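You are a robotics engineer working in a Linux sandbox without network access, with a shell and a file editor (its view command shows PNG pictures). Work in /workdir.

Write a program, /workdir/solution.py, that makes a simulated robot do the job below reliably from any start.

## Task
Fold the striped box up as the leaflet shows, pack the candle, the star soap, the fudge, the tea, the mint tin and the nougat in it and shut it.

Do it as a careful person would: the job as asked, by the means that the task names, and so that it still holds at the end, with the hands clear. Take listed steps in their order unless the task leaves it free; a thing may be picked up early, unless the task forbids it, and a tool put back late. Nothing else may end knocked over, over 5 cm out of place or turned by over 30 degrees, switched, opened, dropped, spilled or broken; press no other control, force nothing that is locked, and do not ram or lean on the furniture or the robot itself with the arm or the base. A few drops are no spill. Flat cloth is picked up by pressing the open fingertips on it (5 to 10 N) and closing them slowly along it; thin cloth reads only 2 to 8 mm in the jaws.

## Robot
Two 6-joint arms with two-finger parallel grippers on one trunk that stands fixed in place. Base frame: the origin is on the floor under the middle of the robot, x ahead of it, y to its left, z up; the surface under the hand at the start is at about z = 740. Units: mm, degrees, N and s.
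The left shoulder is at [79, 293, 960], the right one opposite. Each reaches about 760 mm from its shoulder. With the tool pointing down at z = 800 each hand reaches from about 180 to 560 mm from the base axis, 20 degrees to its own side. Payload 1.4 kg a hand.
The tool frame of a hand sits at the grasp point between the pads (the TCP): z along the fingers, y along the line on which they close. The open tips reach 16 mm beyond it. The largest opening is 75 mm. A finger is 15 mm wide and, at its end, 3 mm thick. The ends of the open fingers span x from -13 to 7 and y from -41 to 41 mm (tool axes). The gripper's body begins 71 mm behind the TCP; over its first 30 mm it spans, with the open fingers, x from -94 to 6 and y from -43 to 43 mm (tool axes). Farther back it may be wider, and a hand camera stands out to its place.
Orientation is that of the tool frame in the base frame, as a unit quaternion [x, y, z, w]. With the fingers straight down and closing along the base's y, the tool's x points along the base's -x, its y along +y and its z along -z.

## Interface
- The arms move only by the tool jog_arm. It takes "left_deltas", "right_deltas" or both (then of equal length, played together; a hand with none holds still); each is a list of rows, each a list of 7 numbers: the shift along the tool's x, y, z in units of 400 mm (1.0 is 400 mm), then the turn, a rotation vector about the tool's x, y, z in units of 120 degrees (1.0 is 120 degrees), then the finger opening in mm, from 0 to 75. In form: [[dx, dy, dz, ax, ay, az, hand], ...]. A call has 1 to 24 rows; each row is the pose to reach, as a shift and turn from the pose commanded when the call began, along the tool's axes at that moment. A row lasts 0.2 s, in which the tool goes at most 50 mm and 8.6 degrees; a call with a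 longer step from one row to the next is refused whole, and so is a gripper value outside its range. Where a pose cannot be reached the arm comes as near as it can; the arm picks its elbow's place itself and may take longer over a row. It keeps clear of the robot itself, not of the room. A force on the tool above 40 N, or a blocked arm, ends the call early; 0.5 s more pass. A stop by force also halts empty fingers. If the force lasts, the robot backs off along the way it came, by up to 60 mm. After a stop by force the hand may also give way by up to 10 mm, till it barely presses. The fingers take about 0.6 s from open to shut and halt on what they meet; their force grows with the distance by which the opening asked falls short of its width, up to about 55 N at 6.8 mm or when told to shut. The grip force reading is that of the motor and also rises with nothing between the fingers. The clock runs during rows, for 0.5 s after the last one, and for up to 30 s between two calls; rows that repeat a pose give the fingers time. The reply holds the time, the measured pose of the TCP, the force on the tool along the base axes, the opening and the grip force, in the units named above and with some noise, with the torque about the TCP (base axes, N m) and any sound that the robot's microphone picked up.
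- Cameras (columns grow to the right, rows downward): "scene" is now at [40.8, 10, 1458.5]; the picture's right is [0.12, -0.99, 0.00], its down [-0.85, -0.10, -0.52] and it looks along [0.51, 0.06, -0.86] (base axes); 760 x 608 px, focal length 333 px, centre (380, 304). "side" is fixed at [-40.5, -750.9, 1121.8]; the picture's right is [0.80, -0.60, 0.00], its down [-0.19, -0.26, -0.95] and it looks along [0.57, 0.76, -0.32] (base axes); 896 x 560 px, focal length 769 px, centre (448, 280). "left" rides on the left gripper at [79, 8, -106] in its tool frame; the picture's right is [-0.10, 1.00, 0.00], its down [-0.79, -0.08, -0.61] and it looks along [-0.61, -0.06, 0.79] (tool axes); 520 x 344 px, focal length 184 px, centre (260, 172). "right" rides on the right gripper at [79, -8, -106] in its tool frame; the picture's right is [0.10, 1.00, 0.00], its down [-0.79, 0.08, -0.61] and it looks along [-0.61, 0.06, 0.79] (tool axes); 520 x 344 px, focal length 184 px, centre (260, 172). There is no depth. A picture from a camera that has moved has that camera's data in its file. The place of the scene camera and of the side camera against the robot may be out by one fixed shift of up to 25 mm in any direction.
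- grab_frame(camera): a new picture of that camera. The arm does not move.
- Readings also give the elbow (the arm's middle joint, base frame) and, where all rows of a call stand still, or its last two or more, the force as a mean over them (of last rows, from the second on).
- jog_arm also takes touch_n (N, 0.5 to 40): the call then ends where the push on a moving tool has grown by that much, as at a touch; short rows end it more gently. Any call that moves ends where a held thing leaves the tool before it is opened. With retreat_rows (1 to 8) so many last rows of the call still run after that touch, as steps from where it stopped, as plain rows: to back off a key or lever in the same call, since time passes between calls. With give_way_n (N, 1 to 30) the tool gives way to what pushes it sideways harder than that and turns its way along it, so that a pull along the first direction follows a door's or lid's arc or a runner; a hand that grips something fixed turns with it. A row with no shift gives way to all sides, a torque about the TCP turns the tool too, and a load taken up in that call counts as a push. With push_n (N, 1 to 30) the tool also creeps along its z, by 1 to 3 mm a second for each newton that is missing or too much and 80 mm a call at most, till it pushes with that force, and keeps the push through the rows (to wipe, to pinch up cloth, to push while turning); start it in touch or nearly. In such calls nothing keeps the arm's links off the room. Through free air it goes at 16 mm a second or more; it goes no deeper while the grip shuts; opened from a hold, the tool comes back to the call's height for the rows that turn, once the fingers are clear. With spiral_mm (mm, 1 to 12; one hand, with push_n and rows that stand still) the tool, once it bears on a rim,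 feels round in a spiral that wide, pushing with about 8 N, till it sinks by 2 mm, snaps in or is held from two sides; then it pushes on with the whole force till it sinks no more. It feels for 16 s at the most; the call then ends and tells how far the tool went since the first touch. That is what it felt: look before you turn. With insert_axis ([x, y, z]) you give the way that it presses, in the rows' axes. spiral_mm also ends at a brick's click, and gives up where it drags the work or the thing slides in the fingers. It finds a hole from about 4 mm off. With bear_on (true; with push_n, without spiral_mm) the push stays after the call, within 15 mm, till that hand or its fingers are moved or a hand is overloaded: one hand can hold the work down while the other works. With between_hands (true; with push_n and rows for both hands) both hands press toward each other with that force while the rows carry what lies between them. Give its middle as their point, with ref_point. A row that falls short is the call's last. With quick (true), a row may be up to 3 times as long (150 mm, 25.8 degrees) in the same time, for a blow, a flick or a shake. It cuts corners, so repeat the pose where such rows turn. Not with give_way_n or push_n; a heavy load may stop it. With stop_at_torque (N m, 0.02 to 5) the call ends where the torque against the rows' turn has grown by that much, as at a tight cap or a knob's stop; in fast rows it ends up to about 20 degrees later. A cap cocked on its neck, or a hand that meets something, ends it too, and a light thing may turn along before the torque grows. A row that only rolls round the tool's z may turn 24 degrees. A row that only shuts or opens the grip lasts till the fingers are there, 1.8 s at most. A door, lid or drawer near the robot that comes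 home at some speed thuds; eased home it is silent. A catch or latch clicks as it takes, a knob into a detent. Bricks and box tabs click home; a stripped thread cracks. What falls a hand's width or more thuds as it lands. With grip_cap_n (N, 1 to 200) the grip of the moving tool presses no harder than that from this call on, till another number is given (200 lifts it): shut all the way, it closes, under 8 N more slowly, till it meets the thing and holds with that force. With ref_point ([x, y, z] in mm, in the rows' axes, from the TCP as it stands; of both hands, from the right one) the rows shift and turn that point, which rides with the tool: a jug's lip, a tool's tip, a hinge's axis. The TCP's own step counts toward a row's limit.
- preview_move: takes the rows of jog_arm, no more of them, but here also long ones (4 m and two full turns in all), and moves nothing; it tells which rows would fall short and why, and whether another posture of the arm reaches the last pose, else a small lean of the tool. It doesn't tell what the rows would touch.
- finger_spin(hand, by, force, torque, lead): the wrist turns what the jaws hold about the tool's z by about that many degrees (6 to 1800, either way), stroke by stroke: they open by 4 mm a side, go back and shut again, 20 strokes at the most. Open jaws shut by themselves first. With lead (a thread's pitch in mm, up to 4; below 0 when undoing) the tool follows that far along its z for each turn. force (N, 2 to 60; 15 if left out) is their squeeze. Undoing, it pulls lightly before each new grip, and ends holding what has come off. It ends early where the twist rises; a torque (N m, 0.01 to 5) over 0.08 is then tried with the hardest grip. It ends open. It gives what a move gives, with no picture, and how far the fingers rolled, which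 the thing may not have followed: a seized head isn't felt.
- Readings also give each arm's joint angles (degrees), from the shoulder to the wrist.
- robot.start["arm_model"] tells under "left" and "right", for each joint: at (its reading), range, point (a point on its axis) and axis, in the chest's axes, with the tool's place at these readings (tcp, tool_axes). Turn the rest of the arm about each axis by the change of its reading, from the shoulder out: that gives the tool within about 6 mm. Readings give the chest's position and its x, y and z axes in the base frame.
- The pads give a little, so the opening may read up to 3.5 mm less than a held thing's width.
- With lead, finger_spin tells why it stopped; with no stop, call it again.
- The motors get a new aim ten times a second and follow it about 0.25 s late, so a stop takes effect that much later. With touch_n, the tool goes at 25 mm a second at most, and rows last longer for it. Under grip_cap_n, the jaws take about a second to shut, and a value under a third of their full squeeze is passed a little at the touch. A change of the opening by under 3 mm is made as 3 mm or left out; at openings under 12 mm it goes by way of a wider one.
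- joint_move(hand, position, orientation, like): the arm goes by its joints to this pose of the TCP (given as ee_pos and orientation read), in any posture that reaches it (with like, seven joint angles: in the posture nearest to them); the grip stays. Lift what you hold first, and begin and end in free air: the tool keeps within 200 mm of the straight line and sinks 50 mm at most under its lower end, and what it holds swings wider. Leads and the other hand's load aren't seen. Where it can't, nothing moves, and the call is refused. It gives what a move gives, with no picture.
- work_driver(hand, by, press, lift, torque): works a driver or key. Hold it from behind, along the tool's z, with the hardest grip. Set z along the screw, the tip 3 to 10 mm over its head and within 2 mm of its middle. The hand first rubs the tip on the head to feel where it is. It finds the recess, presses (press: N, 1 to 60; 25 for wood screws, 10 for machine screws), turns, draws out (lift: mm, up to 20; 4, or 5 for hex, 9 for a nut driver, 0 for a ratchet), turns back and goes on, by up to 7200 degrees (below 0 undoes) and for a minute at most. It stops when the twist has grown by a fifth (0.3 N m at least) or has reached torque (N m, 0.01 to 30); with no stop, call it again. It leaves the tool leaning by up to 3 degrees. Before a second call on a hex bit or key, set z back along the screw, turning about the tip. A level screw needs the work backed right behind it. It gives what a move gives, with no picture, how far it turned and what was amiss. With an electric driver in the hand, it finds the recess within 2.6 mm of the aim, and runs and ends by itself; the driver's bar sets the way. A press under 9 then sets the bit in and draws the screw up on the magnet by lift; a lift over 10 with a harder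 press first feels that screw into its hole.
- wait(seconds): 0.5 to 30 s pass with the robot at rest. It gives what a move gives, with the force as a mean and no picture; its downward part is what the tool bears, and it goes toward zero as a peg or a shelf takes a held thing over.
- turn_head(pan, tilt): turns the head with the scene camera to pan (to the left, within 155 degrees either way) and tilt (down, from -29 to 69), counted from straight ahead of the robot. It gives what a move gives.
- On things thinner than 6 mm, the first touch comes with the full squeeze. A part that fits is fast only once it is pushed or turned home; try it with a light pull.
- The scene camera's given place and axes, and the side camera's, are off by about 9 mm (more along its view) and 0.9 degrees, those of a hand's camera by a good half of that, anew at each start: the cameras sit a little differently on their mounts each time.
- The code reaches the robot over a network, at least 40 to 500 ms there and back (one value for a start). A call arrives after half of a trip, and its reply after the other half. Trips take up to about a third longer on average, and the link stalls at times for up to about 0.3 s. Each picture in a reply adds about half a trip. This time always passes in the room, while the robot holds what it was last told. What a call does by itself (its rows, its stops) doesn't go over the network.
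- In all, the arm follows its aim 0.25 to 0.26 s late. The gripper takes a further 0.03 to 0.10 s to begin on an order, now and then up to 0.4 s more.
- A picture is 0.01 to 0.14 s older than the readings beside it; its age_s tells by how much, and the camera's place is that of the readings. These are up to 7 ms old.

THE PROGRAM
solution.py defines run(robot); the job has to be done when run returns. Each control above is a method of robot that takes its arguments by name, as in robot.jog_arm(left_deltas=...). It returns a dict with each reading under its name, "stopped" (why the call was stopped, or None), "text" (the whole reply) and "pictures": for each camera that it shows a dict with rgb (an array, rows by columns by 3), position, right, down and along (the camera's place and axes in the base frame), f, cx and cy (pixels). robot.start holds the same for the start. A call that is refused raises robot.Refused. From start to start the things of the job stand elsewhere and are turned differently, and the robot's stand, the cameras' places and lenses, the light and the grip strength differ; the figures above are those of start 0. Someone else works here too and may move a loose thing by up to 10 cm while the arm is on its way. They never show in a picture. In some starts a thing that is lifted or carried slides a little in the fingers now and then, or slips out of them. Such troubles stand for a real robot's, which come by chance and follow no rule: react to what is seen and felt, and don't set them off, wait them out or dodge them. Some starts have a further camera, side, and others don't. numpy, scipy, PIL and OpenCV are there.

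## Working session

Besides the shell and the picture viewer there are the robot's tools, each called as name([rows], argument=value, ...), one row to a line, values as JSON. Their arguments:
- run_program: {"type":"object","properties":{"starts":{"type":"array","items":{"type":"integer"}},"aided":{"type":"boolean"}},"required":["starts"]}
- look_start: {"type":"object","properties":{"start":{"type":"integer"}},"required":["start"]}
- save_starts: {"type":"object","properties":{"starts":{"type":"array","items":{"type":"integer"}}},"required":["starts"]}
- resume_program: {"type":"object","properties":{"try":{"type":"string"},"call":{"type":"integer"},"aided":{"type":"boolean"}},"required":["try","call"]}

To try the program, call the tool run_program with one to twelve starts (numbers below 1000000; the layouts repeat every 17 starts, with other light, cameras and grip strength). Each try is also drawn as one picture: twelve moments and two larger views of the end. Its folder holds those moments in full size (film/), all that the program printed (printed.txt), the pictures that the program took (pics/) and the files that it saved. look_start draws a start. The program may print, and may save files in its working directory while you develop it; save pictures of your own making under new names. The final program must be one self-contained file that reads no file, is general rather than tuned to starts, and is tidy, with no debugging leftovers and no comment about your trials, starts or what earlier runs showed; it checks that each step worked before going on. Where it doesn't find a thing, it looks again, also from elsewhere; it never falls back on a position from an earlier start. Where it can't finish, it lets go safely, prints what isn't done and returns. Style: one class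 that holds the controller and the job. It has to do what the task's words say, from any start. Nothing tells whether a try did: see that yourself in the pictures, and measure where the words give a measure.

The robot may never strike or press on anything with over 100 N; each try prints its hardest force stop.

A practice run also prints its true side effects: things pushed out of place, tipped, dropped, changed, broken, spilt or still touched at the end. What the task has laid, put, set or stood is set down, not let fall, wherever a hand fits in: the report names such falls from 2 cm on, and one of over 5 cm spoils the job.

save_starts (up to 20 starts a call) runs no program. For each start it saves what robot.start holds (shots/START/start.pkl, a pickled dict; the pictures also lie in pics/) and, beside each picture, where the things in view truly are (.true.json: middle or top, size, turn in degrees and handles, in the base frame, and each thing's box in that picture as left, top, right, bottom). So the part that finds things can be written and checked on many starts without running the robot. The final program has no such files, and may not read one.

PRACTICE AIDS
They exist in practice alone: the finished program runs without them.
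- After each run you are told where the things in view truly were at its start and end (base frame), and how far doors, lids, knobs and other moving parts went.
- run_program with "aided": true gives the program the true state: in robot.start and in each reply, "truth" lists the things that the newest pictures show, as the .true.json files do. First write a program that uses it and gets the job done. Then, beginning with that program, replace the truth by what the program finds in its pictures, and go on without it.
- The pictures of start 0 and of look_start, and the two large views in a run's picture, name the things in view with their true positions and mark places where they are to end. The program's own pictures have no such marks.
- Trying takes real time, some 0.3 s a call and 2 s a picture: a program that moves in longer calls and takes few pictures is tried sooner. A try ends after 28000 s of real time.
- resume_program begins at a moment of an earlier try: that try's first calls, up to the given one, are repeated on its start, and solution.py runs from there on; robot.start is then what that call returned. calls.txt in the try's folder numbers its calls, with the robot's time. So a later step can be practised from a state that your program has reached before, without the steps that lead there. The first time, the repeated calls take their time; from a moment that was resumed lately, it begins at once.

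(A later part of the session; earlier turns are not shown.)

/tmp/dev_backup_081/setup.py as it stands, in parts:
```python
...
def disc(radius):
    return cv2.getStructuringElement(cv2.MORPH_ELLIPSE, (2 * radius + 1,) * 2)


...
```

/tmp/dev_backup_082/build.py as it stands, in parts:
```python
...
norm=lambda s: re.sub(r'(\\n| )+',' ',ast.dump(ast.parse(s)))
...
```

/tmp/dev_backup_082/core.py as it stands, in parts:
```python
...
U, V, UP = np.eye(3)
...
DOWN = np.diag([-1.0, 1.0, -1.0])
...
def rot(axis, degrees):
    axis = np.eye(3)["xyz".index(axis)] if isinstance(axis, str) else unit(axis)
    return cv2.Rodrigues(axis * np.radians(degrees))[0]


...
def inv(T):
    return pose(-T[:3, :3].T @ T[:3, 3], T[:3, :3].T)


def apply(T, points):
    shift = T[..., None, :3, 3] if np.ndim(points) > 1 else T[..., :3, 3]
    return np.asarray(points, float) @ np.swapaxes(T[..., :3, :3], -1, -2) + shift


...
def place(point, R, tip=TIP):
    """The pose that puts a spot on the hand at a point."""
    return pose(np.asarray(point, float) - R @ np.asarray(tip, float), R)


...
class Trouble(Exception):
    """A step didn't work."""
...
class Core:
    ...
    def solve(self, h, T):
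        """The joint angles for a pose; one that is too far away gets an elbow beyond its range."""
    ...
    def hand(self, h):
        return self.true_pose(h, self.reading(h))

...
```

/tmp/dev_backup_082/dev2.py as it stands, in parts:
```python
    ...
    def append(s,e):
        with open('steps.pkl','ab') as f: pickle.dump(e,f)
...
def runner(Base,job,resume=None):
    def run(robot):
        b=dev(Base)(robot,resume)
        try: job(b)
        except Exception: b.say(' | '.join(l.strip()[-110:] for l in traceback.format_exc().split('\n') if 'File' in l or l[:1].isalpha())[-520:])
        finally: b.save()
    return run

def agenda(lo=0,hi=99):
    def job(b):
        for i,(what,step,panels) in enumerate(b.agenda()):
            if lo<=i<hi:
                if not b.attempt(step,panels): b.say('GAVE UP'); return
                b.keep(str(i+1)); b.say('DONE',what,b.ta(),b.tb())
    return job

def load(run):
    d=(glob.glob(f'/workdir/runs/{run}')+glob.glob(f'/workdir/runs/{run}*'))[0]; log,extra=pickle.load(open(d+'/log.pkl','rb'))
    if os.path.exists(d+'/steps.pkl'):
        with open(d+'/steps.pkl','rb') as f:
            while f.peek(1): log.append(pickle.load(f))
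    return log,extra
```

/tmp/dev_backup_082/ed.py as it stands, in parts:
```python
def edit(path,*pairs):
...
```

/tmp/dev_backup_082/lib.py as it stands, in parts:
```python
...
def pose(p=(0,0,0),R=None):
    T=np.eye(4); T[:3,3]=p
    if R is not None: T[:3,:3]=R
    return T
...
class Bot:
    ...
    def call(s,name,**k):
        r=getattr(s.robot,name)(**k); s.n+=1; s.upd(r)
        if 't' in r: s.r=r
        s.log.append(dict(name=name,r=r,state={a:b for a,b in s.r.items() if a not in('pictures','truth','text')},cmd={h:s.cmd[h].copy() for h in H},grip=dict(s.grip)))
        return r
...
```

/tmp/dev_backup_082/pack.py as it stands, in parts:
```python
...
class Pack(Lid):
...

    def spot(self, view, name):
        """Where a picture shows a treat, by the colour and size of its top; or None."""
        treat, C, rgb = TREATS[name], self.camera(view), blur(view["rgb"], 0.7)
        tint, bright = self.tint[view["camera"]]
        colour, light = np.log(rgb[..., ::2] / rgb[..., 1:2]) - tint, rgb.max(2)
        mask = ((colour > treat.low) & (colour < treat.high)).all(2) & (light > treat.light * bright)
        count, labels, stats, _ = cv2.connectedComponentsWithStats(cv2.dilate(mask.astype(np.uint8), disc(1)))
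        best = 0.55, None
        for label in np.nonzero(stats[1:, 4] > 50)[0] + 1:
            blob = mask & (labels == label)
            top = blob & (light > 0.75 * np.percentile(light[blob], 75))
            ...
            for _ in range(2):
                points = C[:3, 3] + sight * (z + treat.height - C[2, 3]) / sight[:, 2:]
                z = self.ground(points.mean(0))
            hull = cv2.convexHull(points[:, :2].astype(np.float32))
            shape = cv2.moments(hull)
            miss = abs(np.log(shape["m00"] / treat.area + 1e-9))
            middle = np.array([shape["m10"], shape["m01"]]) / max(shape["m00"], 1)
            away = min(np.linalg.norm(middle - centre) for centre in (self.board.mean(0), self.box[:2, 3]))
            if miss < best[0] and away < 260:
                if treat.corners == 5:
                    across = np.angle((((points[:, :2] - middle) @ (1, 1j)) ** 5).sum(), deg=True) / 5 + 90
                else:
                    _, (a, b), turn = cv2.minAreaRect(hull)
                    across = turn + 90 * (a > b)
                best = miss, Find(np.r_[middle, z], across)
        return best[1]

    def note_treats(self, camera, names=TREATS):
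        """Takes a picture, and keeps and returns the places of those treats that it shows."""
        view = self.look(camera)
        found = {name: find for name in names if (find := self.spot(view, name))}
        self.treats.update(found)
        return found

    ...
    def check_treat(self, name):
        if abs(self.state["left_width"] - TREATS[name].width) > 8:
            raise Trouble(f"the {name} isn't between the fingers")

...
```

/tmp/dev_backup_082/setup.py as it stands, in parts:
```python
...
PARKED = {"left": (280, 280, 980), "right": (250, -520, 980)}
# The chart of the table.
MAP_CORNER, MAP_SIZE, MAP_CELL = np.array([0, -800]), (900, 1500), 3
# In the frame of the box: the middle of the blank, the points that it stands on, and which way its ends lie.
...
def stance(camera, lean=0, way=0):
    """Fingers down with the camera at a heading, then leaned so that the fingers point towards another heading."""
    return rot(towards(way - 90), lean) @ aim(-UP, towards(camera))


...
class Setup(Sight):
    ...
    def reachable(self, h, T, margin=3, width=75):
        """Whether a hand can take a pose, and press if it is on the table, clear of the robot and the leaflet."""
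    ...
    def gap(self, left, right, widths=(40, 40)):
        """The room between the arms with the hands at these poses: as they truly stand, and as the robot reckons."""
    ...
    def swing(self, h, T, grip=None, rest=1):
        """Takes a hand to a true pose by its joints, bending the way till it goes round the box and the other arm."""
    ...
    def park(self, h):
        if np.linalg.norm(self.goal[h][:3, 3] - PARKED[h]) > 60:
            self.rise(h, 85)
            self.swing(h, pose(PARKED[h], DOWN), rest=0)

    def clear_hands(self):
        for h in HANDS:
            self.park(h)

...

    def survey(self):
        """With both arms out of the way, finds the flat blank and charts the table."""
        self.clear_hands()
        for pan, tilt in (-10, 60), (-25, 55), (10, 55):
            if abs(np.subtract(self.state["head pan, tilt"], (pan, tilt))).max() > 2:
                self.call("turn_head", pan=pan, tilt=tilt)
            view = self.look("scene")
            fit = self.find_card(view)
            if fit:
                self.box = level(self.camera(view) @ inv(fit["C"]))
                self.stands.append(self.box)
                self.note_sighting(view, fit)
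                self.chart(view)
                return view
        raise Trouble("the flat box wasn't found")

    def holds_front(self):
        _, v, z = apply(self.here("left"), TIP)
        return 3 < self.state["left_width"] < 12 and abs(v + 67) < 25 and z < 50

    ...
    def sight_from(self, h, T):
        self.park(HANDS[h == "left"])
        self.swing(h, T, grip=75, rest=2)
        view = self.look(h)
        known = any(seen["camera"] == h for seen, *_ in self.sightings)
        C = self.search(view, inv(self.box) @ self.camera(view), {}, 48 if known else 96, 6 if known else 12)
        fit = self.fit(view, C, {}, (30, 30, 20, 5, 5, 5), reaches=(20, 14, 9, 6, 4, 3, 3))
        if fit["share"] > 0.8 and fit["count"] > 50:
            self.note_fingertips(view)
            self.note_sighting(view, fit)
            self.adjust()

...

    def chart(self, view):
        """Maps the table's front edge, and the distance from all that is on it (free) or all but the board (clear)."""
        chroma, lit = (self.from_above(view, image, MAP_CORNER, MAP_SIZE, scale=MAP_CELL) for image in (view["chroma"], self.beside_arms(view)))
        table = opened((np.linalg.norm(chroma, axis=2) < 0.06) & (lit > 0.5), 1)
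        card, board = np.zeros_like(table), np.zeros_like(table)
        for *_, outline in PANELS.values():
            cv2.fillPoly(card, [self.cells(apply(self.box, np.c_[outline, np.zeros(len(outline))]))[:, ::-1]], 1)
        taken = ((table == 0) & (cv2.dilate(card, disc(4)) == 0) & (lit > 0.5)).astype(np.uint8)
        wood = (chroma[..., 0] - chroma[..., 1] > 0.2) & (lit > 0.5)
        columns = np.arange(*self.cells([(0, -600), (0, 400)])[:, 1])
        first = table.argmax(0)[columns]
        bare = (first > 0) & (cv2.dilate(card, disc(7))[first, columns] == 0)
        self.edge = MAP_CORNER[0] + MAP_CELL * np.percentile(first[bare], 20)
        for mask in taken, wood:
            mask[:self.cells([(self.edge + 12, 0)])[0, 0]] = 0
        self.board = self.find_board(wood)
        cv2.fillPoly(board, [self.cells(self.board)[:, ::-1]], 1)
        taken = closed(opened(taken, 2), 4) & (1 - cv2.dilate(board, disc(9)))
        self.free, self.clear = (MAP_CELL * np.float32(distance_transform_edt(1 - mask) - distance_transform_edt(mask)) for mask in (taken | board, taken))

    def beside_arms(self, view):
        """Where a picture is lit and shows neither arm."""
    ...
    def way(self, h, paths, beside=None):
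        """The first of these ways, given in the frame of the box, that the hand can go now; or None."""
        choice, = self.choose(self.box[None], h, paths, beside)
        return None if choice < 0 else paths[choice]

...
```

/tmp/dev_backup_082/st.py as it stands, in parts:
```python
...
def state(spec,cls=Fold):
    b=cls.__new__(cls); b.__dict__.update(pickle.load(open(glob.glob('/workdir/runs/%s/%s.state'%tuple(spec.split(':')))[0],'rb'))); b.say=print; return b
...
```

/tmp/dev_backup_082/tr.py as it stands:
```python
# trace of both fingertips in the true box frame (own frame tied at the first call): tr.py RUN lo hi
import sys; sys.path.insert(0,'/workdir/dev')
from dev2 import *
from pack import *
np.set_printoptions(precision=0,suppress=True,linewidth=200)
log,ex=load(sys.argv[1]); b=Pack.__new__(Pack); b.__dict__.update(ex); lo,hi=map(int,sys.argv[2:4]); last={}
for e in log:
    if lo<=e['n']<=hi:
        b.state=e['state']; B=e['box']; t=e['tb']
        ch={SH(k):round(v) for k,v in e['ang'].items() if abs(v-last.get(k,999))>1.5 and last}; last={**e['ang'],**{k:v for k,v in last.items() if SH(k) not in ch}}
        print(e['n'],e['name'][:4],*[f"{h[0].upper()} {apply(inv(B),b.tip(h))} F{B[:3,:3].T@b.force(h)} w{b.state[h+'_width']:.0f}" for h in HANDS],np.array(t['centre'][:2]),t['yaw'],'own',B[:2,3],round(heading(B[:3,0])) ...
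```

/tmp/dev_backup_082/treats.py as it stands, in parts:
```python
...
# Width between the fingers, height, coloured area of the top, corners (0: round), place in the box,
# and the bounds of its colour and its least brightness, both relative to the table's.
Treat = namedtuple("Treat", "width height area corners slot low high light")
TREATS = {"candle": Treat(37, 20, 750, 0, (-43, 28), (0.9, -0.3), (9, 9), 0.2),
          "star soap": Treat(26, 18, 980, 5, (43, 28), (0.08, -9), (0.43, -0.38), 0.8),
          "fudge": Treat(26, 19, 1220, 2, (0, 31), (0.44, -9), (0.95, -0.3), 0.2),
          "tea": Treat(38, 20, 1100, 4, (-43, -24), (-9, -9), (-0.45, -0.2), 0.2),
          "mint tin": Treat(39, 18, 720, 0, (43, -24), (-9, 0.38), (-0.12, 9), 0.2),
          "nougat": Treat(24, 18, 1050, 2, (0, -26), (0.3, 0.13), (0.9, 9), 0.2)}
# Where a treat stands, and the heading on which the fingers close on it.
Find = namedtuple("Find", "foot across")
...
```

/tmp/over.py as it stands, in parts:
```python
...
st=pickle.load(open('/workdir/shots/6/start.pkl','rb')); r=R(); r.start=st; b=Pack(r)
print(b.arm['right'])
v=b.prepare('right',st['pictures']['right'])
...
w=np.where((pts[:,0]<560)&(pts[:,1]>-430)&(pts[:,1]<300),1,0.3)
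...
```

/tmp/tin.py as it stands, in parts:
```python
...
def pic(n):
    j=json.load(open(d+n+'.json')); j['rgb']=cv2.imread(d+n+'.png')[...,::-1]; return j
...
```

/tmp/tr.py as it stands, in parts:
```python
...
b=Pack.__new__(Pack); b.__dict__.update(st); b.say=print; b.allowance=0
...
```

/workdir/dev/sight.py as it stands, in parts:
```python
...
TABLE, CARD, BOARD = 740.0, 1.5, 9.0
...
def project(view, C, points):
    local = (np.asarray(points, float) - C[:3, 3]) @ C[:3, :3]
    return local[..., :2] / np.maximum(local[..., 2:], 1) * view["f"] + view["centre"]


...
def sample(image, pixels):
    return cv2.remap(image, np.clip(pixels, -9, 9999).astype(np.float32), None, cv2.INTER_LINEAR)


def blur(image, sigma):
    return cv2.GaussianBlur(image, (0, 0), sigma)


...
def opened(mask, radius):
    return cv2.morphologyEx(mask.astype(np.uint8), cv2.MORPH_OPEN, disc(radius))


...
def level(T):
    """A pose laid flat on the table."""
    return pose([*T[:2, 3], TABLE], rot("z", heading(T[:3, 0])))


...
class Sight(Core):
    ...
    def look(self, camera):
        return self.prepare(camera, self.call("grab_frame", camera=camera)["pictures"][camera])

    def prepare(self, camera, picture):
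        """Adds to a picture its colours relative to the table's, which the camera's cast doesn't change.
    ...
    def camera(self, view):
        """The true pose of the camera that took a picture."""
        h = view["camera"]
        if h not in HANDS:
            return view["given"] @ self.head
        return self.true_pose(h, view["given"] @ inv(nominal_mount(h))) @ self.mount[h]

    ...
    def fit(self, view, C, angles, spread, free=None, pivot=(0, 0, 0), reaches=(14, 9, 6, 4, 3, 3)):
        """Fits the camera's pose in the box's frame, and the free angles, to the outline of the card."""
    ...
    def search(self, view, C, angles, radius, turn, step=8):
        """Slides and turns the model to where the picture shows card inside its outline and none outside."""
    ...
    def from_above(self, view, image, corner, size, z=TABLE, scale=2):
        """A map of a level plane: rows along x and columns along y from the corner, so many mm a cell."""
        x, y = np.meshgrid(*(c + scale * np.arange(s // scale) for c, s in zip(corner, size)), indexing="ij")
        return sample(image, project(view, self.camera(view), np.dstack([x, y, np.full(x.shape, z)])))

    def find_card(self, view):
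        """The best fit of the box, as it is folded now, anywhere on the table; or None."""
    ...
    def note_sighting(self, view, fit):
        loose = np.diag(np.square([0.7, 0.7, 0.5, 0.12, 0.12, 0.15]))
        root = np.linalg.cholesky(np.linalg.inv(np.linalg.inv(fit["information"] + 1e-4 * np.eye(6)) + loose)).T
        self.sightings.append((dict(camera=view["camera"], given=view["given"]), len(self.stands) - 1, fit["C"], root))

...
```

```bash
cd /workdir/dev; python - <<'EOF_PY'
from ed import edit
edit('setup.py',
'''# The chart of the table.
''','''# Where the right hand's camera overlooks the table, as place and stance.
OVERLOOKS = [((235, -180, 1015), (180, 16, 28)), ((235, -340, 1015), (180, 14, 0)), ((290, -10, 1000), (195, 14, 50))]
# The chart of the table.
''',
('    def survey(self):','    def holds_front(self):'),
'''    def overviews(self):
        """Lists of pictures of the whole table: from the head, and at last from the right hand."""
        self.clear_hands()
        for pan, tilt in (-10, 60), (-25, 55), (10, 55):
            if abs(np.subtract(self.state["head pan, tilt"], (pan, tilt))).max() > 2:
                self.call("turn_head", pan=pan, tilt=tilt)
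            yield [self.look("scene")]
        views = []
        for spot, turn in OVERLOOKS:
            self.swing("right", place(spot, stance(*turn)), grip=75, rest=2)
            views.append(self.look("right"))
        self.park("right")
        yield views

    def survey(self):
        """Finds the flat blank and charts the table, and leaves both arms out of the way."""
        for views in self.overviews():
            for view in views:
                if fit := self.find_card(view):
                    self.box = level(self.camera(view) @ inv(fit["C"]))
                    self.stands.append(self.box)
                    self.note_sighting(view, fit)
                    self.chart(sorted(views, key=lambda other: other is view))
                    return
        raise Trouble("the flat box wasn't found")

''',
'''        known = any(seen["camera"] == h for seen, *_ in self.sightings)
''','''        known = any(hand == h for hand, *_ in self.tips)
''',
('    def chart(self, view):','        card, board = np.zeros_like'),
'''    def chart(self, views):
        """Maps the table's front edge, and the distance from all that is on it (free) or all but the board (clear).

        Where several views show a spot, the last one counts."""
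        chroma, lit = 0, False
        for view in views:
            colour, shown = (self.from_above(view, image, MAP_CORNER, MAP_SIZE, scale=MAP_CELL) for image in (view["chroma"], self.beside_arms(view)))
            chroma, lit = np.where(shown[..., None] > 0.5, colour, chroma), lit | (shown > 0.5)
        table = opened((np.linalg.norm(chroma, axis=2) < 0.06) & lit, 1)
''',
'''(cv2.dilate(card, disc(4)) == 0) & (lit > 0.5)).astype''','''(cv2.dilate(card, disc(4)) == 0) & lit).astype''',
'''> 0.2) & (lit > 0.5)
''','''> 0.2) & lit
''')
EOF_PY
sed -n '/def overviews/,/def locate/p' setup.py | head -50; cat ed.py; cat > /tmp/over2.py <<'EOF_PY'
exec(open('/tmp/over.py').read().split('rng=')[0].replace("print(b.arm['right'])",""))
u=0
for spot,turn in OVERLOOKS:
    T=place(spot,stance(*turn)); C=T@b.mount['right']; s=sample(free,project(v,C,pts)[None])[0]>0.5; u=u|s
    print(b.reachable('right',T,8),b.solve('right',T),(s*w).sum()/w.sum(),(u*w).sum()/w.sum(), b.gap(pose(PARKED['left'],DOWN),T))
for row in u.reshape(21,-1)[::-1]: print(''.join('.#'[k] for k in row[::-1]))
EOF_PY
python /tmp/over2.py
```

```text
    def overviews(self):
        """Lists of pictures of the whole table: from the head, and at last from the right hand."""
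        self.clear_hands()
        for pan, tilt in (-10, 60), (-25, 55), (10, 55):
            if abs(np.subtract(self.state["head pan, tilt"], (pan, tilt))).max() > 2:
                self.call("turn_head", pan=pan, tilt=tilt)
            yield [self.look("scene")]
        views = []
        for spot, turn in OVERLOOKS:
            self.swing("right", place(spot, stance(*turn)), grip=75, rest=2)
            views.append(self.look("right"))
        self.park("right")
        yield views

    def survey(self):
        """Finds the flat blank and charts the table, and leaves both arms out of the way."""
        for views in self.overviews():
            for view in views:
                if fit := self.find_card(view):
                    self.box = level(self.camera(view) @ inv(fit["C"]))
                    self.stands.append(self.box)
                    self.note_sighting(view, fit)
                    self.chart(sorted(views, key=lambda other: other is view))
                    return
        raise Trouble("the flat box wasn't found")

    def holds_front(self):
        _, v, z = apply(self.here("left"), TIP)
        return 3 < self.state["left_width"] < 12 and abs(v + 67) < 25 and z < 50

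    def locate(self, h, free=None, loose=12, states=(), least=0.6):
def edit(path,*pairs):
    s=open('/workdir/dev/'+path).read()
    for a,b in zip(pairs[::2],pairs[1::2]):
        if isinstance(a,tuple):
            i=s.index(a[0]); j=s.index(a[1],i+1) if a[1] else len(s); s=s[:i]+b+s[j:]
        else:
            assert s.count(a)==1,(path,s.count(a),a); s=s.replace(a,b)
    open('/workdir/dev/'+path,'w').write(s)
True [ 29. -19. 109.  75.  90.  29.] 0.9580498866213151 0.9580498866213151 366.6638890724705
True [-13. -23. 110.  79.  87. -13.] 0.9009070294784579 0.9950113378684806 483.1790612728008
True [48. 17. 77. 72. 89. 33.] 0.7458049886621314 0.9950113378684806 179.23133580411877
##############################
##############################
##############################
##############################
##############################
##############################
##############################
##############################
##############################
##############################
##############################
##############################
##############################
##############################
##############################
##############################
##############################
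##############################
##############################
##############################
#########################.....
```

```bash
cd /workdir/dev; python - <<'EOF_PY'
from ed import edit
edit('setup.py',''', ((290, -10, 1000), (195, 14, 50))]''',''']''')
edit('treats.py','''# Where a treat stands''','''# How a treat looks when it lies upside down, where that differs: the tin is bare metal below.
UNDERSIDES = {"mint tin": TREATS["mint tin"]._replace(area=1150, low=(0.08, 0.02), high=(0.25, 0.17), light=0.6)}
# Where a treat stands''')
edit('pack.py','''    def spot(self, view, name):''','''    def spot(self, view, treat):''',
'''        treat, C, rgb = TREATS[name], self.camera(view), blur(view["rgb"], 0.7)''','''        C, rgb = self.camera(view), blur(view["rgb"], 0.7)''',
'''        found = {name: find for name in names if (find := self.spot(view, name))}
''','''        found = {name: find for looks in (UNDERSIDES, TREATS) for name in names if name in looks and (find := self.spot(view, looks[name]))}
''')
EOF_PY
cat /tmp/tr.py; cat > /tmp/bare.py <<'EOF_PY'
import sys,pickle,glob; sys.path.insert(0,'/workdir/dev')
from dev2 import *
from pack import *
class R:
    class Refused(Exception): pass
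ims=[]; tot=0
for d in sorted(glob.glob('/workdir/runs/08[01]_start*')):
    if not os.path.exists(d+'/15.state'): continue
    S=pickle.load(open(d+'/15.state','rb')); b=Pack.__new__(Pack); b.__dict__.update(S); log,_=load(d.split('/')[-1])
    for e in log:
        if e['n']<S['n'] or not e['pic']: continue
        (c,p),=e['pic'].items()
        if c=='right' or e['ang'].get('back',0)>50: continue
        b.state=e['state']; b.box=e['box']; b.angles=e['angles']; v=b.prepare(c,p); tot+=1
        f=b.spot(v,UNDERSIDES['mint tin'])
        if f:
            top=b.spot(v,TREATS['mint tin'])
            print(d[-11:],e['n'],c,f.foot,apply(inv(b.box),f.foot),'blue' if top else '-')
            px=project(v,b.camera(v),f.foot+18*UP).astype(int); im=np.pad(np.uint8(p['rgb']),((50,50),(50,50),(0,0)))
            ims.append(cv2.resize(im[px[1]:px[1]+100,px[0]:px[0]+100],(160,160))[...,::-1])
    del log
print(tot,len(ims))
if ims:
    ims=ims[:40]; ims+=[ims[0]*0]*(-len(ims)%8); cv2.imwrite('/workdir/v/a.png',np.vstack([np.hstack(ims[i:i+8]) for i in range(0,len(ims),8)]))
EOF_PY
python /tmp/bare.py | tail -40
```

```text
import sys; sys.path.insert(0,'/workdir/dev')
from dev2 import *
from pack import *
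run,lo,hi=sys.argv[1],int(sys.argv[2]),int(sys.argv[3])
log,extra=load(run)
st=pickle.load(open(glob.glob(f'/workdir/runs/{run}/15.state')[0],'rb'))
b=Pack.__new__(Pack); b.__dict__.update(st); b.say=print; b.allowance=0
for e in log:
    if lo<=e['n']<=hi and e['pic']:
        for cam,p in e['pic'].items():
            b.state=e['state']; b.box=e['box']
            v=b.prepare(cam,p)
            out=[]
            for name in TREATS:
                f=b.spot(v,name)
                if f: out.append(f"{name}:{apply(inv(b.box),f.foot).round()} {f.across:.0f}")
            print(e['n'],cam,' | '.join(out))
081_start81 598 scene [408.5 -55.3 741.5] [-48.5  32.7   1.5] blue
081_start81 606 left [326.8   0.1 741.5] [ 39.7 -12.3   1.5] blue
081_start82 471 scene [426.4  74.  749. ] [ -34.2 -171.9    9. ] blue
081_start82 472 scene [426.3  74.  749. ] [ -32.7 -176.1    9. ] blue
081_start82 474 left [486.1 112.8 749. ] [ -93.3 -213.7    9. ] blue
081_start82 475 scene [426.4  73.9 749. ] [ -32.8 -176.     9. ] blue
081_start82 486 scene [426.4  73.9 749. ] [ -32.7 -176.     9. ] blue
081_start82 489 scene [426.4  73.9 749. ] [ -32.7 -176.     9. ] blue
081_start82 497 left [ 209.9 -149.1  740. ] [188.3  43.4   0. ] -
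081_start82 500 scene [426.3  74.  749. ] [ -31.9 -175.9    9. ] blue
081_start82 503 scene [426.3  74.  749. ] [ -32.  -175.9    9. ] blue
081_start82 514 scene [426.3  74.1 749. ] [ -32. -176.    9.] blue
081_start82 517 scene [426.3  74.  749. ] [ -32.  -175.9    9. ] blue
081_start82 528 scene [426.3  74.  749. ] [ -31.3 -176.     9. ] blue
081_start82 530 left [427.2  77.9 749. ] [ -32.4 -179.9    9. ] blue
081_start82 531 scene [ 442.9 -133.4  741.5] [-44.6  31.7   1.5] -
081_start82 544 left [ 398.6 -159.3  741.5] [-0.2 56.3  1.5] -
081_start82 545 scene [ 443.  -133.3  741.5] [-45.   31.    1.5] blue
081_start82 553 left [354.6 -82.7 741.5] [ 42.4 -20.8   1.5] blue
081_start82 556 scene [ 443.  -132.9  741.5] [-44.9  31.1   1.5] blue
081_start83 589 scene [330.7  16.5 749. ] [  59.8 -128.6    9. ] blue
081_start83 590 scene [330.4  16.5 749. ] [  55.  -127.5    9. ] blue
081_start83 592 left [403.   23.8 749. ] [ -14.5 -149.8    9. ] blue
081_start83 593 scene [330.8  16.5 749. ] [  54.6 -127.5    9. ] blue
081_start83 604 scene [330.7  16.5 749. ] [  54.6 -127.4    9. ] blue
081_start83 607 scene [330.4  16.6 749. ] [  55.  -127.4    9. ] blue
081_start83 618 scene [330.7  16.4 749. ] [  53.8 -127.3    9. ] blue
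081_start83 620 left [330.8  20.  749. ] [  54.5 -130.8    9. ] blue
081_start83 621 scene [330.7  16.5 749. ] [  53.8 -127.4    9. ] blue
081_start83 629 left [ 346.  -169.   741.5] [ 0.9 50.9  1.5] -
081_start83 632 scene [330.6  16.5 749. ] [  54.4 -127.5    9. ] blue
081_start83 634 left [ 382.6 -143.1  741.5] [-29.5  17.9   1.5] -
081_start83 635 scene [330.4  16.5 749. ] [  54.6 -127.4    9. ] blue
081_start83 643 left [ 392.  -154.2  741.5] [-41.1  27.1   1.5] -
081_start83 646 scene [330.7  16.5 749. ] [  53.9 -127.3    9. ] blue
081_start83 648 left [331.4  17.7 749. ] [  53.5 -128.6    9. ] blue
081_start83 649 scene [ 400.  -158.   741.5] [-49.7  29.2   1.5] -
081_start83 660 scene [ 399.8 -157.4  741.5] [-49.4  29.    1.5] blue
081_start83 663 scene [ 399.7 -157.7  741.5] [-49.4  29.3   1.5] blue
350 191
```

```bash
cd /workdir/dev; python - <<'EOF_PY'
from ed import edit
edit('treats.py',
'''# and the bounds of its colour and its least brightness, both relative to the table's.
Treat = namedtuple("Treat", "width height area corners slot low high light")''',
'''# the bounds of its colour and its least brightness, both relative to the table's, and how much of a disc it must fill.
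Treat = namedtuple("Treat", "width height area corners slot low high light fill", defaults=[0])''',
'''light=0.6)}''','''light=0.6, fill=0.7)}''')
edit('pack.py','''            if miss < best[0] and away < 260:
''','''            solid = top.sum() / max(cv2.contourArea(cv2.convexHull(outline)), top.sum())
            fill = solid * shape["m00"] / (np.pi * cv2.minEnclosingCircle(hull)[1] ** 2)
            if miss < best[0] and away < 260 and fill > treat.fill:
''')
EOF_PY
python /tmp/bare.py | tail -20; cat > /tmp/tin2.py <<'EOF_PY'
exec(open('/tmp/tin.py').read().split('for n,(x,y)')[0])
b.box=pose([330,-105,740],rot('z',180)); b.board=np.array([[280,200],[380,300],[470,130],[380,60.]])
for p in sorted(glob.glob(d+'*.png')):
    n=p.split('/')[-1][:-4]
    if int(n[:3])<640 or 'right' in n: continue
    v=b.prepare(n[4:],pic(n)); f=b.spot(v,UNDERSIDES['mint tin']); g=b.spot(v,TREATS['mint tin'])
    print(n,f and f.foot.round(),g and g.foot.round(),end=' | ')
EOF_PY
python /tmp/tin2.py
```

```text
350 0
006_scene (array([-0.14, -0.09], dtype=float32), np.float32(165.40178))
019_left (array([-0.11, -0.1 ], dtype=float32), np.float32(154.92717))
647_left None None | 650_scene None [389. 118. 749.] | 652_left None [378. 111. 749.] | 653_scene None [388. 116. 749.] | 666_scene [290.  97. 740.] None | 667_scene [290.  97. 740.] None | 669_left [285. 100. 740.] None | 671_left [287.  98. 740.] None | 674_left None None | 676_left None None | 678_left [293.  84. 740.] None | 681_left [293.  82. 740.] None | 689_scene [290.  97. 740.] None | 690_scene [290.  97. 740.] None | 692_left [285. 100. 740.] None | 694_left [288.  98. 740.] None | 697_left None None | 699_left None None | 701_left [293.  84. 740.] None | 704_left [293.  81. 740.] None | 712_scene [290.  97. 740.] None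 | 713_scene [290.  97. 740.] None | 715_left [286. 100. 740.] None | 717_left [288.  99. 740.] None | 720_left None None | 722_left None None | 724_left [293.  84. 740.] None | 727_left [293.  82. 740.] None | 735_scene [290.  97. 740.] None | 736_scene [290.  97. 740.] None | 738_left [285. 100. 740.] None | 740_left [287.  98. 740.] None | 743_left None None | 745_left None None | 747_left [293.  84. 740.] None | 750_left [292.  81. 740.] None | 
```

```bash
cd /workdir; grep -h gripped runs/08[01]_start*/log.txt | sed -E 's/.*gripped ([a-z ]+) tip.* w ([0-9.]+) .*/\1 \2/' | awk '{n=$1; v[n]=v[n]" "$NF} END{for(k in v) print k, v[k]}'; grep -h "TROUBLE" runs/08[01]_start*/log.txt | cut -c1-130
```

```text
fudge  25.5 25.6 25.7 25.5 25.7 25.5 25.7 25.5 25.6 25.7 25.4 25.6
star  26.0 26.2 26.3 0.0 26.0 26.1 26.0 26.2 26.0 26.0 26.0 26.2 26.2 25.9
494  t0]
candle  37.2 37.1 36.9 37.0 37.0 37.0 37.2 0.0 37.0 37.0 37.1 37.0 37.0
mint  38.7 39.1 39.3 39.0 38.9 39.0 38.9 38.8 38.8 40.5 39.0 39.4
nougat  23.5 23.5 23.7 23.5 23.8 23.5 23.5 23.6 23.5 23.6 23.5 23.5
tea  37.6 37.6 37.7 37.8 37.6 37.5 37.7 37.6 37.7 37.6 37.4 37.6
470  t0]
473 990s TROUBLE Cramped('there is no place for the box where the hands can work on it') ns=90 nfe=90 front=90 top=92 inner=89 nbe
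498 1067s TROUBLE Cramped('there is no place for the box where the hands can work on it') ns=89 nfe=90 front=90 top=90 inner=90 nb
521 1142s TROUBLE Cramped('there is no place for the box where the hands can work on it') ns=89 nfe=90 front=90 top=88 inner=92 nb
492 1117s TROUBLE Cramped('there is no place for the box where the hands can work on it') ns=89 nfe=90 nbe=85 front=90 nw=86 top=8
509 1160s TROUBLE Cramped('there is no place for the box where the hands can work on it') ns=89 nfe=90 nbe=84 front=90 nw=86 top=8
494 1335s TROUBLE Trouble("the star soap wasn't gripped") ns=89 nfe=90 nbe=86 nw=87 front=90 back=20 top=91 flap=79 inner=88 fw=88
470 1094s TROUBLE Trouble("the candle wasn't gripped") nfe=90 inner=91 top=88 front=90 ns=89 ffe=90 nbe=85 nw=86 back=19 flap=76 f
502 1150s TROUBLE Trouble('stopped in row 5 (left hand): the held thing left the tool; the commanded pose is now the measured one'
523 1187s TROUBLE Trouble("the star soap isn't in the box") nfe=90 inner=91 top=88 front=90 ns=89 ffe=90 nbe=85 nw=86 back=19 flap
584 1270s TROUBLE Trouble("the mint tin isn't in the box") nfe=90 top=91 front=90 inner=88 ns=89 ffe=90 nbe=85 flap=75 fw=87 nw=86
204 472s TROUBLE Trouble('the right hand has no hold on the card') fs=49 ns=40 [389 -335 0 y-173 t0]
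565 1247s TROUBLE Cramped('there is no place for the box where the hands can work on it') inner=92 top=89 front=90 ffe=90 fs=89 fl
```

```bash
cd /workdir/dev; python - <<'EOF_PY'
from ed import edit
edit('pack.py','''        if abs(self.state["left_width"] - TREATS[name].width) > 8:
''','''        """A treat that lies on its side is gripped across its height."""
        width = self.state["left_width"]
        if abs(width - TREATS[name].width) > 8 and abs(width - TREATS[name].height) > 2:
''')
EOF_PY
cat > /tmp/qual.py <<'EOF_PY'
import sys,pickle,glob,json; sys.path.insert(0,'/workdir/dev')
from pack import *
np.set_printoptions(precision=2,suppress=True,linewidth=200)
class R:
    class Refused(Exception): pass
rows=[]
for n in [*range(17),*range(1000,1100)]:
    st=pickle.load(open(f'/workdir/shots/{n}/start.pkl','rb')); r=R(); r.start=st; b=Pack(r)
    T={t['name']:t for c in ('scene','left','right') for t in json.load(open(f'/workdir/shots/{n}/pics/000_{c}.true.json'))['things']}
    B=pose([*T['striped box']['centre'][:2],TABLE],rot('z',T['striped box']['yaw']))
    for c in ('scene','left','right'):
        v=b.prepare(c,st['pictures'][c]); g=v['rgb'].mean(2)
        tab=cv2.erode(((np.linalg.norm(v['chroma'],axis=2)<0.04)&(v['lit']>0)).astype(np.uint8),disc(4))>0
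        if tab.sum()<100: print(n,c,'no table'); continue
        noise=np.median(abs(g-blur(g,1.5))[tab]); cn=np.median(abs(v['paler']-blur(v['paler'],3))[tab])
        grad=np.hypot(*np.gradient(g)); sharp=np.percentile(grad,99.7)/np.percentile(np.hypot(*np.gradient(blur(g,2))),99.7)
        C=b.search(v,inv(B)@b.camera(v),{},64,9); fit=b.fit(v,C,{},(30,30,20,5,5,5),reaches=(20,14,9,6,4,3,3))
        rows.append((n,c,round(float(b.tint[c][1])),round(float(noise),2),round(float(cn),4),round(float(sharp),2),round(float(fit['share']),2),int(fit['count'])))
pickle.dump(rows,open('/tmp/qual.pkl','wb')) 
EOF_PY
sed -i 's/round(float(b.tint\[c\]\[1\]))/round(min(float(b.tint[c][1]),999))/' /tmp/qual.py; python /tmp/qual.py; python - <<'EOF_PY'
import pickle,numpy as np
rows=pickle.load(open('/tmp/qual.pkl','rb'))
for k,name,s in (2,'dark',1),(2,'bright',-1),(4,'chroma noise',-1),(5,'blur',1),(6,'share',1):
    print(name,np.median([r[k] for r in rows]))
    for r in sorted(rows,key=lambda r:s*r[k])[:8 if k==6 else 4]: print('  ',r)
EOF_PY
```

```text
1072 scene no table
dark 144.0
   (15, 'left', 95, 0.85, 0.0043, 2.43, 1.0, 125)
   (1021, 'left', 106, 1.25, 0.0057, 3.41, 0.99, 153)
   (1027, 'left', 108, 1.31, 0.0059, 1.91, 0.99, 134)
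   (1018, 'scene', 110, 0.97, 0.0042, 2.74, 0.91, 152)
bright 144.0
   (1079, 'right', 210, 0.51, 0.0014, 3.46, 1.0, 243)
   (14, 'scene', 209, 0.46, 0.0015, 3.8, 1.0, 158)
   (1065, 'right', 195, 1.38, 0.0036, 2.86, 0.97, 220)
   (5, 'right', 191, 0.4, 0.0013, 1.9, 0.99, 199)
chroma noise 0.0024
   (1027, 'left', 108, 1.31, 0.0059, 1.91, 0.99, 134)
   (1021, 'left', 106, 1.25, 0.0057, 3.41, 0.99, 153)
   (1061, 'left', 127, 1.42, 0.0053, 1.88, 0.99, 134)
   (1070, 'left', 122, 1.38, 0.0052, 3.01, 0.57, 91)
blur 2.79
   (1073, 'left', 142, 0.64, 0.0022, 1.8, 0.99, 155)
   (1024, 'left', 121, 0.5, 0.0021, 1.86, 1.0, 151)
   (13, 'left', 126, 0.5, 0.002, 1.88, 1.0, 109)
   (1043, 'right', 146, 0.49, 0.0018, 1.88, 0.98, 188)
share 0.99
   (1070, 'left', 122, 1.38, 0.0052, 3.01, 0.57, 91)
   (1002, 'left', 131, 0.56, 0.002, 3.55, 0.58, 94)
   (1019, 'left', 126, 0.4, 0.0017, 3.28, 0.61, 109)
   (1053, 'left', 136, 0.66, 0.0025, 1.96, 0.63, 100)
   (1036, 'left', 134, 0.67, 0.0025, 4.07, 0.64, 111)
   (1094, 'left', 183, 0.43, 0.0014, 2.56, 0.67, 104)
   (1059, 'right', 180, 1.1, 0.003, 2.49, 0.68, 149)
   (1070, 'scene', 133, 0.44, 0.0018, 2.62, 0.74, 150)
```

```bash
cd /workdir/dev; python lint.py | grep -v top; python build.py; cp /tmp/solution.py /tmp/solution_083.py; cp /workdir/solution.py /tmp/solution_082.py; cat > /workdir/solution.py <<'EOF_S'
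import sys; sys.path.insert(0,'/workdir/dev')
from dev2 import *
from pack import *
run=runner(Pack,agenda(0))
EOF_S
```

```text
pack unused work
1931 lines
```

run_program(starts=[91,1072,1005,1045,95,1094,1059,1004,1027,1073], aided=true)

```text
start 91: the program ran to its end; ended at 1397 s after 663 calls; force stops 0; side effects: treat candle was dropped, not set down; candle was let fall 7 cm into its place; picture: runs/088_start91/film.png
truly, at the start (base frame, mm): striped box middle [351.0, -184.0, 741.0], turned -153.0 degrees; candle middle [536.0, 56.0, 759.0], turned -154.0 degrees; striped box inside top [351.0, -185.0, 742.0], turned -153.0 degrees; star soap middle [471.0, 28.0, 758.0], turned -167.0 degrees; fudge middle [505.0, 130.0, 758.0], turned -71.0 degrees; tea middle [441.0, 104.0, 759.0], turned -152.0 degrees; mint tin middle [475.0, 204.0, 758.0], turned -170.0 degrees; nougat middle [410.0, 178.0, 758.0], turned -64.0 degrees; striped box front wall middle [307.0, -99.0, 741.0], turned to -0.0 degrees (shut 90.0, open 0.0); striped box wall top middle [294.0, -73.0, 741.0], turned to -0.0 degrees (shut 90.0, open 0.0); treats board middle [473.0, 117.0, 744.0], turned -158.0 degrees; striped box right front ear middle [203.0, -152.0, 741.0], turned to -0.0 degrees (shut 90.0, open 0.0); striped box inner wall middle [281.0, -49.0, 741.0], turned to -0.0 degrees (shut 90.0, open 0.0); striped box right side middle [247.0, -238.0, 741.0], turned to 0.0 degrees (shut 90.0, open 0.0); striped box left front ear middle [410.0, -44.0, 741.0], turned to -0.0 degrees (shut 90.0, open 0.0); striped box back wall middle [395.0, -269.0, 741.0], turned to -0.0 degrees (shut 90.0, open 0.0)
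truly, at the end (base frame, mm): striped box middle [362.0, -111.0, 741.0], turned -179.0 degrees; candle middle [415.0, -85.0, 752.0], turned 2.0 degrees; striped box inside top [362.0, -112.0, 742.0], turned -179.0 degrees; star soap middle [471.0, 28.0, 758.0], turned -167.0 degrees; fudge middle [505.0, 130.0, 758.0], turned -71.0 degrees; tea middle [441.0, 104.0, 759.0], turned -152.0 degrees; mint tin middle [475.0, 204.0, 758.0], turned -170.0 degrees; nougat middle [410.0, 178.0, 758.0], turned -64.0 degrees; striped box wall top middle [361.0, -43.0, 793.0], turned to 85.7 degrees (shut 90.0, open 0.0); striped box right lid wing middle [275.0, -291.0, 797.0], turned to 85.1 degrees (shut 90.0, open 0.0); striped box right back ear middle [299.0, -181.0, 767.0], turned to 85.0 degrees (shut 90.0, open 0.0); striped box front wall middle [361.0, -41.0, 767.0], turned to 89.5 degrees (shut 90.0, open 0.0); striped box inner wall middle [361.0, -46.0, 768.0], turned to 93.5 degrees (shut 90.0, open 0.0); striped box lid flap middle [365.0, -354.0, 819.0], turned to 75.9 degrees (shut 90.0, open 0.0); striped box lid middle [364.0, -293.0, 777.0], turned to -0.7 degrees (shut 90.0, open 0.0); striped box left front ear middle [423.0, -42.0, 767.0], turned to 89.6 degrees (shut 90.0, open 0.0)
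truly, parts that move: striped box front wall turns from 90 (shut) to 0 (open) degrees: -0 at the start, -2 to 90.6 on the way, 89.5 at the end; striped box wall top turns from 90 (shut) to 0 (open) degrees: -0 at the start, -0.7 to 90.9 on the way, 85.7 at the end; striped box right front ear turns from 90 (shut) to 0 (open) degrees: -0 at the start, -11.6 to 152.1 on the way, 89.6 at the end; striped box inner wall turns from 90 (shut) to 0 (open) degrees: -0 at the start, -0.1 to 127 on the way, 93.5 at the end; striped box right side turns from 90 (shut) to 0 (open) degrees: 0 at the start, 0 to 146.4 on the way, 89.4 at the end; striped box left front ear turns from 90 (shut) to 0 (open) degrees: -0 at the start, -10 to 153 on the way, 89.6 at the end; striped box back wall turns from 90 (shut) to 0 (open) degrees: -0 at the start, -0.8 to 18.1 on the way, 18.1 at the end; striped box left side turns from 90 (shut) to 0 (open) degrees: -0 at the start, -0 to 145.6 on the way, 89.1 at the end
Trouble: left hand out of reach, approached as far as the arm can: row 7 (row 7: the arm would meet the other arm; short by 16.0 mm and 3.0 degrees)
Trouble: the candle wasn't found
Trouble: left hand out of reach, approached as far as the arm can: row 14 (row 14: the arm would meet the other arm; short by 11.0 mm and 5.0 degrees)
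Trouble: left hand out of reach, approached as far as the arm can: row 14 (row 14: the arm would meet the other arm; short by 10.0 mm and 5.0 degrees)
Trouble: left hand out of reach, approached as far as the arm can: row 13 (row 13: the arm would meet the other arm; short by 5.0 mm and 2.0 degrees)

start 1072: the program ran to its end; ended at 1451 s after 722 calls; force stops 1, the hardest at 40 N; side effects: treat candle was dropped, not set down; candle was let fall 6 cm into its place; picture: runs/088_start1072/film.png
truly, at the start (base frame, mm): striped box middle [318.0, -116.0, 741.0], turned -157.0 degrees; candle middle [378.0, 150.0, 759.0], turned 99.0 degrees; striped box inside top [319.0, -117.0, 742.0], turned -157.0 degrees; star soap middle [370.0, 220.0, 758.0], turned 86.0 degrees; fudge middle [458.0, 157.0, 758.0], turned -178.0 degrees; tea middle [452.0, 227.0, 759.0], turned 101.0 degrees; mint tin middle [538.0, 164.0, 758.0], turned 83.0 degrees; nougat middle [531.0, 234.0, 758.0], turned -171.0 degrees; striped box front wall middle [281.0, -27.0, 741.0], turned to -0.0 degrees (shut 90.0, open 0.0); striped box wall top middle [270.0, -1.0, 741.0], turned to -0.0 degrees (shut 90.0, open 0.0); striped box inner wall middle [259.0, 24.0, 741.0], turned to -0.0 degrees (shut 90.0, open 0.0); striped box right front ear middle [173.0, -72.0, 741.0], turned to -0.0 degrees (shut 90.0, open 0.0); striped box left front ear middle [388.0, 19.0, 741.0], turned to -0.0 degrees (shut 90.0, open 0.0); striped box right side middle [210.0, -161.0, 741.0], turned to -0.0 degrees (shut 90.0, open 0.0); striped box left side middle [426.0, -70.0, 741.0], turned to -0.0 degrees (shut 90.0, open 0.0); striped box back wall middle [355.0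, -204.0, 741.0], turned to -0.0 degrees (shut 90.0, open 0.0)
truly, at the end (base frame, mm): striped box middle [385.0, -72.0, 741.0], turned 172.0 degrees; candle middle [509.0, -14.0, 750.0], turned 72.0 degrees; striped box inside top [384.0, -73.0, 742.0], turned 172.0 degrees; star soap middle [370.0, 220.0, 758.0], turned 86.0 degrees; fudge middle [458.0, 157.0, 758.0], turned -178.0 degrees; tea middle [452.0, 227.0, 759.0], turned 101.0 degrees; mint tin middle [538.0, 164.0, 758.0], turned 83.0 degrees; nougat middle [531.0, 234.0, 758.0], turned -171.0 degrees; striped box wall top middle [394.0, -5.0, 793.0], turned to 91.1 degrees (shut 90.0, open 0.0); striped box left front ear middle [455.0, -14.0, 767.0], turned to 89.6 degrees (shut 90.0, open 0.0); striped box front wall middle [394.0, -3.0, 767.0], turned to 89.5 degrees (shut 90.0, open 0.0); striped box inner wall middle [393.0, -8.0, 767.0], turned to 88.1 degrees (shut 90.0, open 0.0); striped box left side middle [475.0, -85.0, 767.0], turned to 89.4 degrees (shut 90.0, open 0.0); treats board middle [455.0, 192.0, 744.0], turned 95.0 degrees; striped box right front ear middle [332.0, 3.0, 767.0], turned to 89.6 degrees (shut 90.0, open 0.0); striped box right back ear middle [312.0, -132.0, 767.0], turned to 85.3 degrees (shut 90.0, open 0.0)
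truly, parts that move: striped box front wall turns from 90 (shut) to 0 (open) degrees: -0 at the start, -1.7 to 90.6 on the way, 89.5 at the end; striped box wall top turns from 90 (shut) to 0 (open) degrees: -0 at the start, -0.8 to 96.5 on the way, 91.1 at the end; striped box inner wall turns from 90 (shut) to 0 (open) degrees: -0 at the start, -0.1 to 128.3 on the way, 88.1 at the end; striped box right front ear turns from 90 (shut) to 0 (open) degrees: -0 at the start, -17.3 to 152.7 on the way, 89.6 at the end; striped box left front ear turns from 90 (shut) to 0 (open) degrees: -0 at the start, -7.7 to 152.8 on the way, 89.6 at the end; striped box right side turns from 90 (shut) to 0 (open) degrees: -0 at the start, -0 to 148.7 on the way, 89.4 at the end; striped box left side turns from 90 (shut) to 0 (open) degrees: -0 at the start, -0 to 144.4 on the way, 89.4 at the end; striped box back wall turns from 90 (shut) to 0 (open) degrees: -0 at the start, -0.9 to 18.1 on the way, 18.1 at the end
Trouble: the front wall didn't lock
Trouble: left hand out of reach, approached as far as the arm can: row 10 (row 10: the arm would meet the other arm; short by 22.0 mm and 4.0 degrees)
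Trouble: left hand out of reach, approached as far as the arm can: row 9 (row 9: the arm would meet the other arm; short by 11.0 mm and 2.0 degrees)
Trouble: left hand out of reach, approached as far as the arm can: row 9 (row 9: the arm would meet the other arm; short by 20.0 mm and 4.0 degrees)
Trouble: left hand out of reach, approached as far as the arm can: row 9 (row 9: the arm would meet the other arm; short by 14.0 mm and 3.0 degrees)
Trouble: left hand out of reach, approached as far as the arm can: row 8 (row 8: the arm would meet the other arm; short by 8.0 mm and 1.0 degrees)

start 1005: the program ran to its end; ended at 1442 s after 634 calls; force stops 1, the hardest at 45 N; side effects: none; picture: runs/088_start1005/film.png
truly, at the start (base frame, mm): striped box middle [506.0, -108.0, 741.0], turned 166.0 degrees; candle middle [463.0, 82.0, 761.0], turned 158.0 degrees; striped box inside top [506.0, -109.0, 742.0], turned 166.0 degrees; star soap middle [399.0, 111.0, 760.0], turned 145.0 degrees; fudge middle [498.0, 153.0, 760.0], turned -119.0 degrees; tea middle [435.0, 184.0, 760.0], turned 160.0 degrees; mint tin middle [533.0, 225.0, 759.0], turned 142.0 degrees; nougat middle [471.0, 256.0, 758.0], turned -112.0 degrees; striped box right side middle [393.0, -80.0, 741.0], turned to 0.0 degrees (shut 90.0, open 0.0); striped box right back ear middle [370.0, -172.0, 741.0], turned to 0.0 degrees (shut 90.0, open 0.0); striped box right front ear middle [416.0, 14.0, 741.0], turned to 0.1 degrees (shut 90.0, open 0.0); treats board middle [467.0, 169.0, 746.0], turned 154.0 degrees; striped box right lid wing middle [356.0, -268.0, 741.0], turned to 0.0 degrees (shut 90.0, open 0.0); striped box back wall middle [483.0, -201.0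, 741.0], turned to 0.0 degrees (shut 90.0, open 0.0); striped box front wall middle [530.0, -15.0, 741.0], turned to -0.1 degrees (shut 90.0, open 0.0); striped box wall top middle [536.0, 12.0, 741.0], turned to -0.0 degrees (shut 90.0, open 0.0)
truly, at the end (base frame, mm): striped box middle [410.0, -72.0, 741.0], turned 179.0 degrees; candle middle [451.0, -97.0, 752.0], turned 115.0 degrees; striped box inside top [410.0, -74.0, 742.0], turned 179.0 degrees; star soap middle [358.0, -100.0, 751.0], turned 105.0 degrees; fudge middle [406.0, -105.0, 751.0], turned -91.0 degrees; tea middle [451.0, -48.0, 752.0], turned 89.0 degrees; mint tin middle [366.0, -46.0, 751.0], turned 86.0 degrees; nougat middle [408.0, -50.0, 751.0], turned -92.0 degrees; treats board middle [467.0, 169.0, 744.0], turned 154.0 degrees; striped box right front ear middle [350.0, -4.0, 767.0], turned to 89.6 degrees (shut 90.0, open 0.0); striped box wall top middle [412.0, -5.0, 793.0], turned to 92.4 degrees (shut 90.0, open 0.0); striped box front wall middle [412.0, -3.0, 767.0], turned to 89.5 degrees (shut 90.0, open 0.0); striped box inner wall middle [412.0, -8.0, 767.0], turned to 86.8 degrees (shut 90.0, open 0.0); striped box lid flap middle [412.0, -10.0, 765.0], turned to 87.5 degrees (shut 90.0, open 0.0); striped box left front ear middle [474.0, -6.0, 767.0], turned to 89.6 degrees (shut 90.0, open 0.0); striped box right lid wing middle [322.0, -72.0, 770.0], turned to 88.1 degrees (shut 90.0, open 0.0)
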